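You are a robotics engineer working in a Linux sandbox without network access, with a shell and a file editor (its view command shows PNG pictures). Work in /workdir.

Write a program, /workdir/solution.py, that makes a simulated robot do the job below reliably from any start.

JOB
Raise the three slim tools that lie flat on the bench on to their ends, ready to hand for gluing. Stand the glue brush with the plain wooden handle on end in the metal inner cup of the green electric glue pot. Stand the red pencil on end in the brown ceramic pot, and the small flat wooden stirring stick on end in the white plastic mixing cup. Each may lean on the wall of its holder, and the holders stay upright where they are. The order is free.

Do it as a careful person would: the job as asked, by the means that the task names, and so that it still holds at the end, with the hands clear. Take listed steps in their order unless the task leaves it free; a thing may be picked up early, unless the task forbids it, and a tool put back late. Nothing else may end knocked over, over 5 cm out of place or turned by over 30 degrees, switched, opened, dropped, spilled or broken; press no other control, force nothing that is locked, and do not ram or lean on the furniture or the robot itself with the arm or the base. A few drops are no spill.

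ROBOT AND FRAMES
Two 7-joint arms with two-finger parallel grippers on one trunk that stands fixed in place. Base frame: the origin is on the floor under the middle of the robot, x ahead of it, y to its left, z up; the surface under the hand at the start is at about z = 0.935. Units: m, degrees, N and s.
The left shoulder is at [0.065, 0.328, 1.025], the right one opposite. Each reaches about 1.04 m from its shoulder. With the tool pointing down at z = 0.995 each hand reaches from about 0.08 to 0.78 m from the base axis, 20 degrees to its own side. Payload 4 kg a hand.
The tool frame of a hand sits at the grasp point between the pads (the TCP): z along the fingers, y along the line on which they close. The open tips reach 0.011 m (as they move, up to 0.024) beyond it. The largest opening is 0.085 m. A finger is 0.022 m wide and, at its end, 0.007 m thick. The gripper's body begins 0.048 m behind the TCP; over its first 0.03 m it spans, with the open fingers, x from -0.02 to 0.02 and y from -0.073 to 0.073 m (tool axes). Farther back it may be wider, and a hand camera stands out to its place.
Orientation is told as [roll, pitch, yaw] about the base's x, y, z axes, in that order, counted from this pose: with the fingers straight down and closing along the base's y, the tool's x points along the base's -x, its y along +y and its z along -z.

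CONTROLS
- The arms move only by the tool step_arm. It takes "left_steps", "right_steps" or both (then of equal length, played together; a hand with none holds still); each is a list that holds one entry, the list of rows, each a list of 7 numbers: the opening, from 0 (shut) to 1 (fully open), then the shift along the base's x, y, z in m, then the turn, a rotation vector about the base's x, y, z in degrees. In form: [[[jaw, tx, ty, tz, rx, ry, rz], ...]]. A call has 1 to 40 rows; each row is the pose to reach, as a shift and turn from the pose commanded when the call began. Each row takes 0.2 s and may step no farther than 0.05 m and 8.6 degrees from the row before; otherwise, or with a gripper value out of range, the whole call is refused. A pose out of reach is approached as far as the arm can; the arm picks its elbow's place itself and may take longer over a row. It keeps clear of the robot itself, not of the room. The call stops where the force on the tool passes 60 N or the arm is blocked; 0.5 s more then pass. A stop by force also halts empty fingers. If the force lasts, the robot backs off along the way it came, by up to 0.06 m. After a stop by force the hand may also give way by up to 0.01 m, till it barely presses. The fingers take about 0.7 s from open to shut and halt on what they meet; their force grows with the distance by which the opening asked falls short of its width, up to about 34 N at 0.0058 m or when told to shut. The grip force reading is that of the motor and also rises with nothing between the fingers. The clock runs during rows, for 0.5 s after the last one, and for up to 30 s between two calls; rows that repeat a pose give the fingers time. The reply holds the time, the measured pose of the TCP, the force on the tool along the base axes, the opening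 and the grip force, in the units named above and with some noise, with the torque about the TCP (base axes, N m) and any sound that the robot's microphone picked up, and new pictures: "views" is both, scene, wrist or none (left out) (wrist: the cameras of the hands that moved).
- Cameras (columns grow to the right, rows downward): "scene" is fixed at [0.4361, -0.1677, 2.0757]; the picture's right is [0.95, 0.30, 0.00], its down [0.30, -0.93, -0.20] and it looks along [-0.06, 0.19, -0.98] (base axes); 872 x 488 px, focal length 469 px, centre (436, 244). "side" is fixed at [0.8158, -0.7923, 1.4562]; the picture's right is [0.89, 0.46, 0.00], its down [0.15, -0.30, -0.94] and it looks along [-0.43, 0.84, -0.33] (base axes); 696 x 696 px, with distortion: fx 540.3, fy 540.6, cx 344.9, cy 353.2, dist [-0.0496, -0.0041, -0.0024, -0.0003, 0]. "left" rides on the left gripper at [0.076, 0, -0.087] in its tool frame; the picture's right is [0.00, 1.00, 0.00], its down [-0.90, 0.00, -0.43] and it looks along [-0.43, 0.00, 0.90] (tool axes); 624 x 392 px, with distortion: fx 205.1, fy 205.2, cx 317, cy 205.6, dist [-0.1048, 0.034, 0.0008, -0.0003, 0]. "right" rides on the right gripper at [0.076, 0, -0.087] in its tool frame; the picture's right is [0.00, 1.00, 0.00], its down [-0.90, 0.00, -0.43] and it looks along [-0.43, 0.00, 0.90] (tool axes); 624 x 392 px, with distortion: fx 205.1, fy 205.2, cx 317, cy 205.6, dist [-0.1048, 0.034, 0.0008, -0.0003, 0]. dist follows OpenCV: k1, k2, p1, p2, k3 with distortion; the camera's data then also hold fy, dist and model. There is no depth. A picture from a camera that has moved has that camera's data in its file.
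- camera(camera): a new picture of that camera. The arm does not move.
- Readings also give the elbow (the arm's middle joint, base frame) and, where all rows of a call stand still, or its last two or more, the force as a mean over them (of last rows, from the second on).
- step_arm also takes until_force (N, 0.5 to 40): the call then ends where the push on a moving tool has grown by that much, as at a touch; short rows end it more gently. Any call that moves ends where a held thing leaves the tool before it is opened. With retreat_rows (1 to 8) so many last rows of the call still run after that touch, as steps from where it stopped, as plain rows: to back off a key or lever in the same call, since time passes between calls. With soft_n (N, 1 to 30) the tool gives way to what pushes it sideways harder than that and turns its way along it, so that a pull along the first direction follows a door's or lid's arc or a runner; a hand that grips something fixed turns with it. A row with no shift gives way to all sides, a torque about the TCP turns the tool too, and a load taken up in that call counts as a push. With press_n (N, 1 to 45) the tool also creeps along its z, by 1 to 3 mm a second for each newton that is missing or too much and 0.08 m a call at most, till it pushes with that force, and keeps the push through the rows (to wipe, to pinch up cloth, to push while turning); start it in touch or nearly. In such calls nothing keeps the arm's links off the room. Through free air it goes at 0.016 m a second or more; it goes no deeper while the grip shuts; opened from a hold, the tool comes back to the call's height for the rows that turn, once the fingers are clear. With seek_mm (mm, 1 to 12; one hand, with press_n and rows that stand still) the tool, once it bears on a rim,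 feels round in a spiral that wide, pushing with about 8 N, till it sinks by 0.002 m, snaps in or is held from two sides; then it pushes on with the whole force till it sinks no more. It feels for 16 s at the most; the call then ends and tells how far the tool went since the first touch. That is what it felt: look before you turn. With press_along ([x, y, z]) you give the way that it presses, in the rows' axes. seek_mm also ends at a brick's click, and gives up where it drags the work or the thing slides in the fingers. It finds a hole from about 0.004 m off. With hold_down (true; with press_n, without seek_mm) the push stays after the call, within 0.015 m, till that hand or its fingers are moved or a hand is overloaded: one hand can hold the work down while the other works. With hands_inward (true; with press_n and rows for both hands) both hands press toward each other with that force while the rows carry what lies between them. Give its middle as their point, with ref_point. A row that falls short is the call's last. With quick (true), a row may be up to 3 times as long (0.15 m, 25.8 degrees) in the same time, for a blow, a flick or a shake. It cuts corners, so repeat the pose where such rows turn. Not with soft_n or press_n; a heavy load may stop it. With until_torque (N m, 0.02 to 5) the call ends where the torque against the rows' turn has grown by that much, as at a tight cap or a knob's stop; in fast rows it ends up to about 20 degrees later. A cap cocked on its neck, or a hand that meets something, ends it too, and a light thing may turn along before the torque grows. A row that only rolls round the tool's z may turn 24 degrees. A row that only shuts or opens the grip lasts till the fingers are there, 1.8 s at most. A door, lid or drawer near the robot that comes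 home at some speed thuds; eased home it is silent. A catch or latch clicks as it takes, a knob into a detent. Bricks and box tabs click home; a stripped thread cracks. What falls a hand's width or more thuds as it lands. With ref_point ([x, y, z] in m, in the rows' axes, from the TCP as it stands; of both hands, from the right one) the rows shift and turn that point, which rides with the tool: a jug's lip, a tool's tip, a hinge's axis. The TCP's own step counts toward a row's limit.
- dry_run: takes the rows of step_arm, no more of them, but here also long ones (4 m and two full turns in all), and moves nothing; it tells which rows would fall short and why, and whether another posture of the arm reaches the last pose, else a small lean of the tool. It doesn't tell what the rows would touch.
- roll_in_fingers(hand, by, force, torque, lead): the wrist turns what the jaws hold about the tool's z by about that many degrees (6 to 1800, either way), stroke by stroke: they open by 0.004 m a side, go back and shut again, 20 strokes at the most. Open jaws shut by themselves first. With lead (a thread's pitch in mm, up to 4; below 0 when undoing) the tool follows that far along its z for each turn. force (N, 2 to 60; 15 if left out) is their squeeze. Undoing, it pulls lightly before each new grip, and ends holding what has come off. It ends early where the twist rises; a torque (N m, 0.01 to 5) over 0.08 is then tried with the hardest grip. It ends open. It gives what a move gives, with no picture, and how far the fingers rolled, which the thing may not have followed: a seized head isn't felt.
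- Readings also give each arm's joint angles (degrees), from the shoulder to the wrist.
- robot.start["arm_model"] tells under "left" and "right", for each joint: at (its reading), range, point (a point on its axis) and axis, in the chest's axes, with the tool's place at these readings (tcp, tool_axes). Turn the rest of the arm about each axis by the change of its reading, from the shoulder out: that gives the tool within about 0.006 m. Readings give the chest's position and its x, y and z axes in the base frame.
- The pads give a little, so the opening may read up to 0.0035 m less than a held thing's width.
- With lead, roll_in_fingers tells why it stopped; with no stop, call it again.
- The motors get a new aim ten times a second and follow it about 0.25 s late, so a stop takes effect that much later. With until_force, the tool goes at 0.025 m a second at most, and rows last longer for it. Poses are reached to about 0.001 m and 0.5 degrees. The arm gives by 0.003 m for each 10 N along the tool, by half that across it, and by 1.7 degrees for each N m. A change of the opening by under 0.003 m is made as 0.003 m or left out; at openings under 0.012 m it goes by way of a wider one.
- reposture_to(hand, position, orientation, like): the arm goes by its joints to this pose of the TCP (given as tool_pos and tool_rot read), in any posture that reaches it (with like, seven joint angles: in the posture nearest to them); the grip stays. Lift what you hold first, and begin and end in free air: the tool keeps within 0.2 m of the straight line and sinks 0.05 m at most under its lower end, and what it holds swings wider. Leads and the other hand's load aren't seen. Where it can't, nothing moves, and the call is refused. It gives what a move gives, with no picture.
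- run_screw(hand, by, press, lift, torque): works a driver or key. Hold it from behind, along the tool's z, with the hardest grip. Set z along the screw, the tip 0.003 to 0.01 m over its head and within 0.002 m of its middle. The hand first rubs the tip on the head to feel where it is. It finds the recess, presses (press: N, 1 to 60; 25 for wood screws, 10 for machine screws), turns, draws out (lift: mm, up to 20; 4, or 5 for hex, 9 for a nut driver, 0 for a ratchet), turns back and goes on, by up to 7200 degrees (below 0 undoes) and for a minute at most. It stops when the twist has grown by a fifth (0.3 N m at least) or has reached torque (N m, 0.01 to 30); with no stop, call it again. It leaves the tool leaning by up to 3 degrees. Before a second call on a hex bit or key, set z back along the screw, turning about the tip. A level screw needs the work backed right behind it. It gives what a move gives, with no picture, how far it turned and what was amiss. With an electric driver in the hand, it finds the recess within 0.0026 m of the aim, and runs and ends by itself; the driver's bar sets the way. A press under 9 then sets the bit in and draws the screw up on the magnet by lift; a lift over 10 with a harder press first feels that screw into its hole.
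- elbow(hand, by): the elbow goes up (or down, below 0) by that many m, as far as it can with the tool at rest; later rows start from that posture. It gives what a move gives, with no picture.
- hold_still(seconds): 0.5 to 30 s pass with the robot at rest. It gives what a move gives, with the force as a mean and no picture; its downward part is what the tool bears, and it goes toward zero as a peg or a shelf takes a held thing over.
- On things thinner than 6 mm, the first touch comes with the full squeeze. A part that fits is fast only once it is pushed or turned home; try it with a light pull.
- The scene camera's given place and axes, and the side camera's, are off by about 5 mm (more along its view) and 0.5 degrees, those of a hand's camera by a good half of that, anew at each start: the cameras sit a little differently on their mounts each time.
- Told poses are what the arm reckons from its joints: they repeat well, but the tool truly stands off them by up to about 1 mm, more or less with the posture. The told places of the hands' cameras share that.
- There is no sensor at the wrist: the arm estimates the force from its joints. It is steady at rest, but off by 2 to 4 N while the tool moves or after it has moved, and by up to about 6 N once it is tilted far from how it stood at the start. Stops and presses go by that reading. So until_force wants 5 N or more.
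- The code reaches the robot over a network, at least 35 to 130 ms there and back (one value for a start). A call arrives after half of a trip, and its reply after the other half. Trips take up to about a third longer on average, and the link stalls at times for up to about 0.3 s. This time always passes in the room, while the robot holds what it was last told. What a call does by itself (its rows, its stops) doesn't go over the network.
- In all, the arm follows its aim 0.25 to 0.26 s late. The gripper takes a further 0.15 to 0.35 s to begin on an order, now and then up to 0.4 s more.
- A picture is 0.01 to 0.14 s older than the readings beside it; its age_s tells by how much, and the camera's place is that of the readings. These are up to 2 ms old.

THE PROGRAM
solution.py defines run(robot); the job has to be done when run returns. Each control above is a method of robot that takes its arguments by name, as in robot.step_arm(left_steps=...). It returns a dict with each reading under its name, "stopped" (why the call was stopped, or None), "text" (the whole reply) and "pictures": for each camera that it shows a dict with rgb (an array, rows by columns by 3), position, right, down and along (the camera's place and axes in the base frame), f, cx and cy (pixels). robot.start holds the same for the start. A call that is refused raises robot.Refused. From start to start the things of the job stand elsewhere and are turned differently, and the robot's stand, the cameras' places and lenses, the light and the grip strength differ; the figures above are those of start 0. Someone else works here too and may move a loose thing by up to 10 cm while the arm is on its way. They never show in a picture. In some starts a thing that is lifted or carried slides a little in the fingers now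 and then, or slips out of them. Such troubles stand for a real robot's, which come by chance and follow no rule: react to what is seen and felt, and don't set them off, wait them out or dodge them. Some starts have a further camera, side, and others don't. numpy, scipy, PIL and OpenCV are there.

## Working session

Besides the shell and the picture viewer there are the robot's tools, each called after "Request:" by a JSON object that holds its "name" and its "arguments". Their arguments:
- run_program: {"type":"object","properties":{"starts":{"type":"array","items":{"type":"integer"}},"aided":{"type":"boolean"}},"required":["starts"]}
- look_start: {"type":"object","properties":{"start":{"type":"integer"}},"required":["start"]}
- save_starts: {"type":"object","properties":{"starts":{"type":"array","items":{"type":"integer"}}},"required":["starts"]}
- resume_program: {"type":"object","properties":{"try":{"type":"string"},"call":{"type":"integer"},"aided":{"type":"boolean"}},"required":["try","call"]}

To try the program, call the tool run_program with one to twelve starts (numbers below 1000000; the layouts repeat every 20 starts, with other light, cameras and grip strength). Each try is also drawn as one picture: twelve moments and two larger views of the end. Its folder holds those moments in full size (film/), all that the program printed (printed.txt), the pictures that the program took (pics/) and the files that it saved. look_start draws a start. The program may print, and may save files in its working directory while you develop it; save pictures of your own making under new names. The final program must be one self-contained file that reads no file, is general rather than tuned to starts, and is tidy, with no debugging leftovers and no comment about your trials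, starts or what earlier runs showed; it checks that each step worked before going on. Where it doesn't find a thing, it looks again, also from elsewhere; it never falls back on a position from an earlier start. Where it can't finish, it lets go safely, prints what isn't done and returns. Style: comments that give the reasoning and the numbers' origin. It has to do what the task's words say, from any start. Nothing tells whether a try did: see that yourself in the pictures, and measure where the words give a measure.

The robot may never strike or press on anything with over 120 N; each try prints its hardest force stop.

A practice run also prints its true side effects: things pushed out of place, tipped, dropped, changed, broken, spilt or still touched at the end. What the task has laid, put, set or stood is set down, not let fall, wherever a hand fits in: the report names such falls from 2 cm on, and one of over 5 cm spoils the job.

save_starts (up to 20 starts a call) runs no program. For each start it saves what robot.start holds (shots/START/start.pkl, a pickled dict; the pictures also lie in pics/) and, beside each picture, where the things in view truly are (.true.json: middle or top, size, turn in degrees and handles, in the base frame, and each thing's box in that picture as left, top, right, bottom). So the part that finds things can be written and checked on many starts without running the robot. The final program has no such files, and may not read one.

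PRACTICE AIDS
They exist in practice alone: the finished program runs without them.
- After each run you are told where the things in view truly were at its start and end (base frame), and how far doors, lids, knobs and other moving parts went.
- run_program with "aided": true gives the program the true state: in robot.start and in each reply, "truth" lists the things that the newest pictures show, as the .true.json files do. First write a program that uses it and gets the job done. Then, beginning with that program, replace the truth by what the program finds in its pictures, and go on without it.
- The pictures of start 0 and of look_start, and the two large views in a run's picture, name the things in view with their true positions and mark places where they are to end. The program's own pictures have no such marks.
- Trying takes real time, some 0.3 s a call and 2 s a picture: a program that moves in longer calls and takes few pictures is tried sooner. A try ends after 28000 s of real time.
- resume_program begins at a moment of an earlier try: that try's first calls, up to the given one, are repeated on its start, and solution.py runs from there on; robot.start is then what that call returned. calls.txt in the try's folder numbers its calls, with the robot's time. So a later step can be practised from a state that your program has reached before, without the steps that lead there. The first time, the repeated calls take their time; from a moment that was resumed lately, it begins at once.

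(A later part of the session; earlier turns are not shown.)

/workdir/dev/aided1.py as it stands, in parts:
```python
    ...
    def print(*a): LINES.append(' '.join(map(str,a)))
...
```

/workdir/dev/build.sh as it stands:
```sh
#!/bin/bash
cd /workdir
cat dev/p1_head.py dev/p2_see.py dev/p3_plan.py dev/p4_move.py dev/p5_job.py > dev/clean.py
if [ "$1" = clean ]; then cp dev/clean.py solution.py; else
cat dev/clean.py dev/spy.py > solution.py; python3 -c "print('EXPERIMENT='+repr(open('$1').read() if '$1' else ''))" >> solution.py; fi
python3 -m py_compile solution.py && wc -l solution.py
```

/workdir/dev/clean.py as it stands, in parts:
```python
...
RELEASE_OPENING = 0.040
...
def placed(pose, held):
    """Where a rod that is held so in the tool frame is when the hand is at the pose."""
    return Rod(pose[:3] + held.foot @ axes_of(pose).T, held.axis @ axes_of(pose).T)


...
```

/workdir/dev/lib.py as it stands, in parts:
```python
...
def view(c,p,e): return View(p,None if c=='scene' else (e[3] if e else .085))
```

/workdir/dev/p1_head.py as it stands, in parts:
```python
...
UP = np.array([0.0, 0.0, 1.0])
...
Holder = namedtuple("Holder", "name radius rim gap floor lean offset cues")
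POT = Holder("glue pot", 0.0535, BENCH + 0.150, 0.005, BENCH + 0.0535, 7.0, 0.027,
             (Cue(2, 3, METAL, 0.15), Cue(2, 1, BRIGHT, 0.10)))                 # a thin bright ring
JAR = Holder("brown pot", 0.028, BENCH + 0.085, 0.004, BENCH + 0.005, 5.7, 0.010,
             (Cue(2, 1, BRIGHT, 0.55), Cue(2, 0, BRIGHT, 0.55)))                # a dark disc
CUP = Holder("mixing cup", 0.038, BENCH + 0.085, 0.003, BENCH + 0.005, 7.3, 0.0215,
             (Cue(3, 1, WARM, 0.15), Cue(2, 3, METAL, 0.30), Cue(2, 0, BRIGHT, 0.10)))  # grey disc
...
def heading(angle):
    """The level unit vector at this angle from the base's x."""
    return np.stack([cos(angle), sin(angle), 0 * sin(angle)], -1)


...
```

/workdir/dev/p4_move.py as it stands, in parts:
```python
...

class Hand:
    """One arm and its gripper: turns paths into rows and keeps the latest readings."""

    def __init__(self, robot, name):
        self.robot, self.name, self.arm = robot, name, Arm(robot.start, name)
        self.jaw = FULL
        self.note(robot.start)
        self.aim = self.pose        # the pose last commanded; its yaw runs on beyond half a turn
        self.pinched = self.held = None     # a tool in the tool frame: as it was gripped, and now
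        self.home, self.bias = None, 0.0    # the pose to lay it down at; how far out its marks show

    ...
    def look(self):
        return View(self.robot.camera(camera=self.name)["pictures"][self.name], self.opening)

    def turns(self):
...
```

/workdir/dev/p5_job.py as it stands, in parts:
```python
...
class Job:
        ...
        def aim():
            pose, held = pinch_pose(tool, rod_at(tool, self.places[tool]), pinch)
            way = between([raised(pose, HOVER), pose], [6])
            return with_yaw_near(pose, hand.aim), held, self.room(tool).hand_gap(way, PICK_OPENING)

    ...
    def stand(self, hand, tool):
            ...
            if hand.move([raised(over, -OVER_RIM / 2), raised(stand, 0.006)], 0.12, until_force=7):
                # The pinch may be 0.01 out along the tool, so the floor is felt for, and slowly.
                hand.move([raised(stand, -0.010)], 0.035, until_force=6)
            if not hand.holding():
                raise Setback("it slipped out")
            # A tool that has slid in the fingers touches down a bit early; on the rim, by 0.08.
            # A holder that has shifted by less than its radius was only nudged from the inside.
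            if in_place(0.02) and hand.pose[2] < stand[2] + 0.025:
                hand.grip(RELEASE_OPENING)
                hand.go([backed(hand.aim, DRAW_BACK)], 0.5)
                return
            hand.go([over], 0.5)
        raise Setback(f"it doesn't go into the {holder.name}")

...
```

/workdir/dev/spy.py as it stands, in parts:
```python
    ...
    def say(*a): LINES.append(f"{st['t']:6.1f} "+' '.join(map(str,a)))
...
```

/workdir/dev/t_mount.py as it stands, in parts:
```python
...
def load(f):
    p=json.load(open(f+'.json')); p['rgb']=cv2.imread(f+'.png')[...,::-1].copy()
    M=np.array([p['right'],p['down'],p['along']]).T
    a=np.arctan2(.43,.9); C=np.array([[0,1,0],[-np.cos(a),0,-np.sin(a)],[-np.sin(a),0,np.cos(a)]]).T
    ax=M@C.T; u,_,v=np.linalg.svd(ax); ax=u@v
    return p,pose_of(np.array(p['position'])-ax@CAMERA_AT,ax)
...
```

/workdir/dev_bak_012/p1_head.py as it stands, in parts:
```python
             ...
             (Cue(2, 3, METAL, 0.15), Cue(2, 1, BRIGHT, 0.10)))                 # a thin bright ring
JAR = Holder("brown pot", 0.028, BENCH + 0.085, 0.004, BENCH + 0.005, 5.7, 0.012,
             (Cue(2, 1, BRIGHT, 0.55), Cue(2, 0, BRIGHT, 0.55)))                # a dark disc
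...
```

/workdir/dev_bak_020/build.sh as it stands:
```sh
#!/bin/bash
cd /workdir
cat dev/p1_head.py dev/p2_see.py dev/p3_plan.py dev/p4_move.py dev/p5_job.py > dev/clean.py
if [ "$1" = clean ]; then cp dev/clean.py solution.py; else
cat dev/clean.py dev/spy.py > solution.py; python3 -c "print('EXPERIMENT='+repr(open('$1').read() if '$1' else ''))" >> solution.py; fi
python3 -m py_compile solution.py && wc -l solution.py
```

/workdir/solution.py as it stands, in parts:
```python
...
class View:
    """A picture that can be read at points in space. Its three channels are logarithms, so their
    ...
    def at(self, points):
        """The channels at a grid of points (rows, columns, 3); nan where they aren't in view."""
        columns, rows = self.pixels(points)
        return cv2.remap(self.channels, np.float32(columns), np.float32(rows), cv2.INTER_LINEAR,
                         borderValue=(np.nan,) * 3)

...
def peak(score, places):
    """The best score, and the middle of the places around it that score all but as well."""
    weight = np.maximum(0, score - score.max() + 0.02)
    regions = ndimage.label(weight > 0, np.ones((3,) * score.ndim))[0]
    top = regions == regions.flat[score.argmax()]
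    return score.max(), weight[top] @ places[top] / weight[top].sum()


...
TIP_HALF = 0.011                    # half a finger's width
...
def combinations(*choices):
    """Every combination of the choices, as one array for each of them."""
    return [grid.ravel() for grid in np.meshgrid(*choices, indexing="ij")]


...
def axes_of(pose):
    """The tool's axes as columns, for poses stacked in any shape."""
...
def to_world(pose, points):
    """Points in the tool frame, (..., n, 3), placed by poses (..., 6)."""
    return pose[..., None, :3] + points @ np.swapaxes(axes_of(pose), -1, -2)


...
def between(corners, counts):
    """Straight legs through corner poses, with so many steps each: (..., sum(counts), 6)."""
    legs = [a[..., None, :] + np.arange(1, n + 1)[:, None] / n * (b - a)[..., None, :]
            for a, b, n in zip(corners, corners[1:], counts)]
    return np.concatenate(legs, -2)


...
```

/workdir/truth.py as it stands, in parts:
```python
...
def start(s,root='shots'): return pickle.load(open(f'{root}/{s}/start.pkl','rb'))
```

```bash
cd /workdir && python3 - <<'EOF'
import re
p='dev/p4_move.py'; s=open(p).read()
s=s.replace('''class Hand:
    """One arm and its gripper''','''def mount_error(view, pose, opening):
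    """How far a hand's camera is from its told place, in the tool frame. The open fingertips are
    at a known place and show dark, so it is the shift that lays their outline on the picture."""
    half, reach = opening / 2, 0.011        # the open tips' reach beyond the TCP, from the task
    # Across the tip's end, down its inner edge and back along the pad.
    corners = np.array([[TIP_HALF, half + 0.006, reach], [TIP_HALF, half, reach],
                        [-TIP_HALF, half, reach], [-TIP_HALF, half, -0.015]])
    outward = 0.001 * np.repeat([[0.7, 0, 0.7], [0, -1, 0], [0, -1, 0]], 5, 0)
    outline, outward = (np.vstack([v, v * [1, -1, 1]])
                        for v in (between(corners, [5, 5, 5]), outward))
    span = np.arange(-0.015, 0.0151, 0.001)
    shifts = np.column_stack(combinations(span, span, span))
    outside, inside, deep = (view.at(to_world(pose, outline + k * outward - shifts[:, None]))
                             for k in (1, -1, -3))
    edge = np.sqrt(np.maximum(0, np.tanh(outside - inside)))
    # The task puts the error at some 0.003, and more along the view; far more is hardly believed.
    score = (edge - 0.3 * deep)[..., 0].mean(1) - 0.002 * ((shifts / MOUNT_SPREAD) ** 2).sum(1)
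    return peak(score.reshape(3 * span.shape), shifts.reshape(3 * span.shape + (3,)))[1]


class Hand:
    """One arm and its gripper''').replace('MOUNT_SPREAD','[0.003, 0.003, 0.005]')
s=s.replace('''        self.aim = self.pose        # the pose last commanded''','''        self.mount = mount_error(View(robot.start["pictures"][name]), self.pose, self.opening)
        self.aim = self.pose        # the pose last commanded''')
s=s.replace('''        return View(self.robot.camera(camera=self.name)["pictures"][self.name], self.opening)
''','''        view = View(self.robot.camera(camera=self.name)["pictures"][self.name], self.opening)
        view.position += axes_of(self.pose) @ self.mount
        return view
''')
open(p,'w').write(s)
EOF
cat dev/spy.py; bash dev/build.sh clean; awk 'length>100' solution.py
```

```text
# ---- development wrapper: logs only ----
_run=run
def run(robot):
    import pickle,time,traceback,sys
    np.set_printoptions(precision=3,suppress=True,linewidth=200)
    T={}; LOG=[]; HELD=[]; LINES=[]; st={'t':0.,'tool':None,'job':None}
    TN={POT:'glue pot liner',JAR:'brush jar',CUP:'mixing cup'}; NAMES=set(TN.values())|{t.name for t in TOOLS}
    def say(*a): LINES.append(f"{st['t']:6.1f} "+' '.join(map(str,a)))
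    def upd(r):
        for t in r.get('truth') or []:
            if t['name'] in NAMES:
                o=T.get(t['name']); T[t['name']]=t
                if o and t['name'] in TN.values() and np.linalg.norm(np.subtract(o['centre'],t['centre']))>.004: say('!!HOLDER SHIFT',t['name'],o['centre'],t['centre'],t['tilt'])
                elif o and o['centre'][2]<.95 and t['centre'][2]<.95 and np.linalg.norm(np.subtract(o['centre'],t['centre']))>.008: say('!!TOOL SHIFT',t['name'],o['centre'],t['centre'],o['yaw'],t['yaw'])
    upd(robot.start)
    def chain():
        f=sys._getframe(2); out=[]
        while f:
            if f.f_code.co_name in Job.__dict__ and f.f_code.co_name not in('run','attempt'): out.append(f.f_code.co_name)
            f=f.f_back
        return '/'.join(out[::-1])
    class R:
        start=robot.start; Refused=robot.Refused
        def __getattr__(s,n):
            def call(**k):
                try: r=getattr(robot,n)(**k)
                except robot.Refused as e: say('!!REFUSED',n,chain(),str(e)[:200]); raise
                st['t']=r.get('clock',st['t']); upd(r)
                if n=='dry_run' and 'short' in r['text']: say('!!DRY',chain(),r['text'][-170:])
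                if n=='reposture_to': say(' reposture',chain(),k['hand'],np.round(k['like']).tolist())
                if n=='step_arm' and 'out of reach' in r['text']: say('!!REACH',chain(),[l for l in r['text'].split('\n') if 'out of reach' in l][0][-150:])
                if r.get('stopped'): say('!!STOP',chain(),r['stopped'][:110])
                if n=='camera':
                    c=k['camera']; h=[h for h in st['job'].hands if h.name==c]; h=h[0] if h else None
                    t=st['tool']; seen=[x['name'] for x in r.get('truth') or []]
                    LOG.append((chain(),t and t.name,h and h.name,h and h.pose,h and h.opening,r['pictures'][c],dict(T)))
                    st['n']=len(LOG)-1; HELD.append(st.get('held'))
                return r
            return call
    def wrapf(name,post):
        f=getattr(Job,name)
        def g(self,*a,**k):
            st['job']=self
            if name=='attempt': st['tool']=a[0]; say('==',a[0].name)
            r=f(self,*a,**k); post(self,r,*a); return r
        setattr(Job,name,g)
    G=globals(); m0=G['match']; s0=G['match_standing']
    def m(view,thing,near,reach,*a,**k):
        s,p=m0(view,thing,near,reach,*a,**k); st.setdefault('M',[]).append((st.get('n'),thing.name,np.array(near),reach,s,p.copy())); x=T.get(TN.get(thing,thing.name)); e=''
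        if x:
            d=np.linalg.norm(p[:2]-x['centre'][:2]); e=f'err {1000*d:.0f}'+(' !!FALSE' if d>.03 and s>=SURE[thing] else '')
        say('   match',st.get('n'),chain(),thing.name,f'{s:.2f}',p,e); return s,p
    def ms(view,tool,c):
        s=s0(view,tool,c); x=T.get(tool.name,{}); S=st.setdefault('S',[])
        if S and (S[-1][0]!=st.get('n')-1 or S[-1][1] is not tool): S.clear()
        S.append((st.get('n'),tool,s)); two=np.sort([a[2] for a in S],0)[-2].max() if len(S)>1 else -1
        say('   standing',st.get('n'),tool.name,f'{s.max():.2f} two {two:.2f}','true',x.get('tilt'),x.get('foot_top_z')); return s
    hs=Hand.has_sagged; tk=Hand.take
    def rep(self,tool,tag):
        r=self.held; c=(np.array(T[tool.name]['centre'])-self.pose[:3])@axes_of(self.pose); e=r.foot+r.axis*tool.length/2
        d=np.linalg.norm((c-e)[::2]); say('   gauge',st.get('n'),chain(),f'slant {slant_of(r):.0f} (from {slant_of(self.pinched):.0f}) foot moved {1000*np.linalg.norm(r.foot-self.pinched.foot):.0f} bias {1000*self.bias:.0f} err',(1000*(e-c)).round(0),'!!GAUGE' if d>.011 else '',tag)
    def hs2(self,tool,view):
        r=hs(self,tool,view); rep(self,tool,'!!SAG' if r else ''); return r
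    def tk2(self,tool,held): tk(self,tool,held); rep(self,tool,'')
    Hand.has_sagged=hs2; Hand.take=tk2
    G['print']=lambda *a:say('!!PRINT',*a)
    G['match']=m; G['match_standing']=ms
    def ph(s,p,t):
        h=pinch_pose(t,rod_at(t,s.places[t]),p[1])[1]; st['held']=h; st['nom']=(1000*(h.foot+h.axis*t.length/2)).round(1)
        say(' plan',t.name,p[0].name,tuple(p[1]),p[0].joints.round().tolist(),st.pop('pc',''))
    wrapf('attempt',lambda *a:0); wrapf('hover',ph)
    wrapf('fetch',lambda s,r,t:say(' fetched')); wrapf('stand',lambda s,r,*a:say(' stood',r))
    p0=Hand.play
    def play(self,poses,**k):
        r=p0(self,poses,**k)
        if not r and not self.stopped: say('!!SHORT',chain(),self.pose,poses[-1],self.joints)
        return r
    Hand.play=play
    P0=G['plan_pick']
    def pp(hand,*a):
        r=P0(hand,*a); st.setdefault('pc',[]).append((hand.name,len(r),round(min([p.cost for p in r],default=-1),1))); return r
    G['plan_pick']=pp
    exec(EXPERIMENT,G,dict(say=say,T=T,st=st,robot=robot))
    t0=time.process_time()
    try: _run(R())
    except Exception: say('!!CRASH',traceback.format_exc())
    st['tool']=None; R().camera(camera='scene')
    say('END cpu',round(time.process_time()-t0),[(t.name,T[t.name]['tilt']) for t in TOOLS if t.name in T])
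    pickle.dump([h and tuple(h) for h in HELD],open('held.pkl','wb')); pickle.dump(st['M'],open('matches.pkl','wb')); pickle.dump(LOG,open('log.pkl','wb')); open('lines.txt','w').write('\n'.join(LINES)+'\n')
1341 solution.py
    score = (edge - 0.3 * deep)[..., 0].mean(1) - 0.002 * ((shifts / [0.003, 0.003, 0.005]) ** 2).sum(1)
```

```bash
cd /workdir && python3 - <<'EOF'
p='dev/p4_move.py'; s=open(p).read()
s=s.replace('''    # The task puts the error at some 0.003, and more along the view; far more is hardly believed.
    score = (edge - 0.3 * deep)[..., 0].mean(1) - 0.002 * ((shifts / [0.003, 0.003, 0.005]) ** 2).sum(1)
''','''    # The task puts the error at some 0.003, and more along the view; far more is hardly believed.
    doubt = 0.002 * norm(shifts / [0.003, 0.003, 0.005], axis=1) ** 2
    score = (edge - 0.3 * deep)[..., 0].mean(1) - doubt
''')
open(p,'w').write(s)
EOF
bash dev/build.sh clean; awk 'length>100' solution.py
cat > dev/t_mount5.py <<'EOF'
import sys,glob,pickle,numpy as np
sys.path.insert(0,'dev')
from clean import *
from t_mount import load
np.set_printoptions(precision=1,suppress=True,linewidth=200)
R=pickle.load(open('dev/mount4.pkl','rb')); E=[];M=[]
for d,h,ns,ref,_ in R:
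    p,pose=load(f'{d}/pics/000_{h}'); m=mount_error(View(p),pose,.0853); E.append(m-ref); M.append(m)
    if norm(m-ref)>.003: print(d,h,ref*1000,m*1000)
E=np.array(E)*1000;M=np.array(M)*1000; print(len(E),E.mean(0),E.std(0),M.mean(0),M.std(0))
EOF
python3 dev/t_mount5.py; cat dev/t_mount2.py
```

```text
1342 solution.py
runs/019_start46 right [ 7. -2. -6.] [1.  1.1 3.6]
146 [ 0.1 -0.   0.3] [0.7 0.4 1. ] [0.6 0.3 2.1] [2.3 1.9 2.7]
import sys,glob,pickle,json,os,cv2,time,numpy as np
sys.path.insert(0,'dev')
from clean import *
from t_mount import load,outline
from multiprocessing import Pool
np.set_printoptions(precision=1,suppress=True,linewidth=200)
TN={'glue pot':'glue pot liner','brown pot':'brush jar','mixing cup':'mixing cup'}
span=np.arange(-.015,.0151,.001); SH=np.column_stack(combinations(span,span,span))
def fit(view,pose,opening,mode):
    pts,out=outline(opening)
    a,b=(view.at(to_world(pose,pts+k*out)-(SH@axes_of(pose).T)[:,None])[...,0] for k in(1,-1))
    if mode==0: return np.tanh(a-b).mean(1)
    if mode==1: return np.clip(a-b,-.5,.5).mean(1)*2
    if mode==2:
        m=np.exp(np.median(view.channels[...,0])); return np.tanh(3*(np.minimum(np.exp(a),m)-np.exp(b))/m).mean(1)
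def one(d):
    cv2.setNumThreads(1); out=[]
    try: M=pickle.load(open(d+'/matches.pkl','rb')); L=pickle.load(open(d+'/log.pkl','rb'))
    except Exception: return out
    if not open(d+'/lines.txt').read().startswith('   0.0'): return out
    S={};hist={}
    for h in SIDES:
        p,pose=load(f'{d}/pics/000_{h}'); S[h]=[fit(View(p),pose,.0853,m) for m in range(3)]; hist[h]=[]
    for n,(ch,tool,hand,pose,op,pic,T) in enumerate(L):
        if hand is None: continue
        if op>.08 and len(hist[hand])<4:
            v=View(pic); S[hand]=[s+fit(v,pose,op,m) for m,s in enumerate(S[hand])]
            hist[hand].append([peak(s.reshape(3*[len(span)]),SH.reshape(3*[len(span)]+[3]))[1] for s in S[hand]])
        for k,name,near,reach,s,p in M:
            if k!=n or name not in TN or TN[name] not in T or s<.45 or not hist[hand]: continue
            t=np.array(T[TN[name]]['centre'][:2]); e=p[:2]-t
            if norm(e)>.02: continue
            H=[h for h in HOLDERS if h.name==name][0]
            out.append((d,hand,name,'bring' in ch,np.array(pic['position']),axes_of(pose),np.r_[p[:2],H.rim],t,np.array(hist[hand][-1]),np.array(hist[hand][0])))
    return out
if __name__=='__main__':
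    ds=[d for d in sorted(glob.glob('runs/0*_start*')) if int(d[5:8])>=14]
    with Pool(os.cpu_count()) as P: R=sum(P.map(one,ds),[])
    pickle.dump(R,open('dev/mount.pkl','wb')); print(len(R))
```

```bash
cd /workdir && python3 - <<'EOF'
p='dev/p1_head.py'; s=open(p).read()
s=s.replace('BENCH + 0.0535, 7.0, 0.027,','BENCH + 0.0535, 7.0, 0.028,').replace('BENCH + 0.005, 5.7, 0.010,','BENCH + 0.005, 5.7, 0.012,').replace('BENCH + 0.005, 7.3, 0.0215,','BENCH + 0.005, 6.0, 0.023,')
open(p,'w').write(s)
p='dev/p5_job.py'; s=open(p).read()
s=s.replace('''                hand.grip(RELEASE_OPENING)
''','''                hand.grip(hand.opening)     # still guided by the pads, it settles without a jolt
                hand.grip(RELEASE_OPENING)
''')
open(p,'w').write(s)
EOF
cat > dev/x_lean.py <<'EOF'
import numpy as np
_g=Hand.grip
def grip(self,opening,_g=_g,say=say,T=T,st=st,robot=robot):
    if not (opening==RELEASE_OPENING or 0<opening<.02): return _g(self,opening)
    tool=st['tool']; job=st['job']; TN={POT:'glue pot liner',JAR:'brush jar',CUP:'mixing cup'}
    def rep(tag):
        r=robot.camera(camera=self.name)
        for t in r['truth']:
            if t['name'] in (tool.name,TN[tool.holder]): T[t['name']]=t
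        t=T[tool.name]; h=np.array(T[TN[tool.holder]]['centre'])
        a=heading(self.aim[3]); M=np.array([a,np.cross(UP,a),UP]); b=placed(self.pose,self.held)
        say('!!LEAN',tag,tool.name,'true mid',(M@(np.array(t['centre'])-[*h[:2],tool.holder.floor])*1000).round(0),'tilt',t['tilt'],
            'believed mid',(M@(b.foot+b.axis*tool.length/2-[*h[:2],tool.holder.floor])*1000).round(0),'holder err',(M[:2,:2]@(job.places[tool.holder]-h[:2])*1000).round(0),'htilt',T[TN[tool.holder]]['tilt'])
        return t
    if opening<.02: rep('before')
    _g(self,opening)
    if opening>.02: rep('after ')
Hand.grip=grip
EOF
bash dev/build.sh dev/x_lean.py
```

```text
1435 solution.py
```

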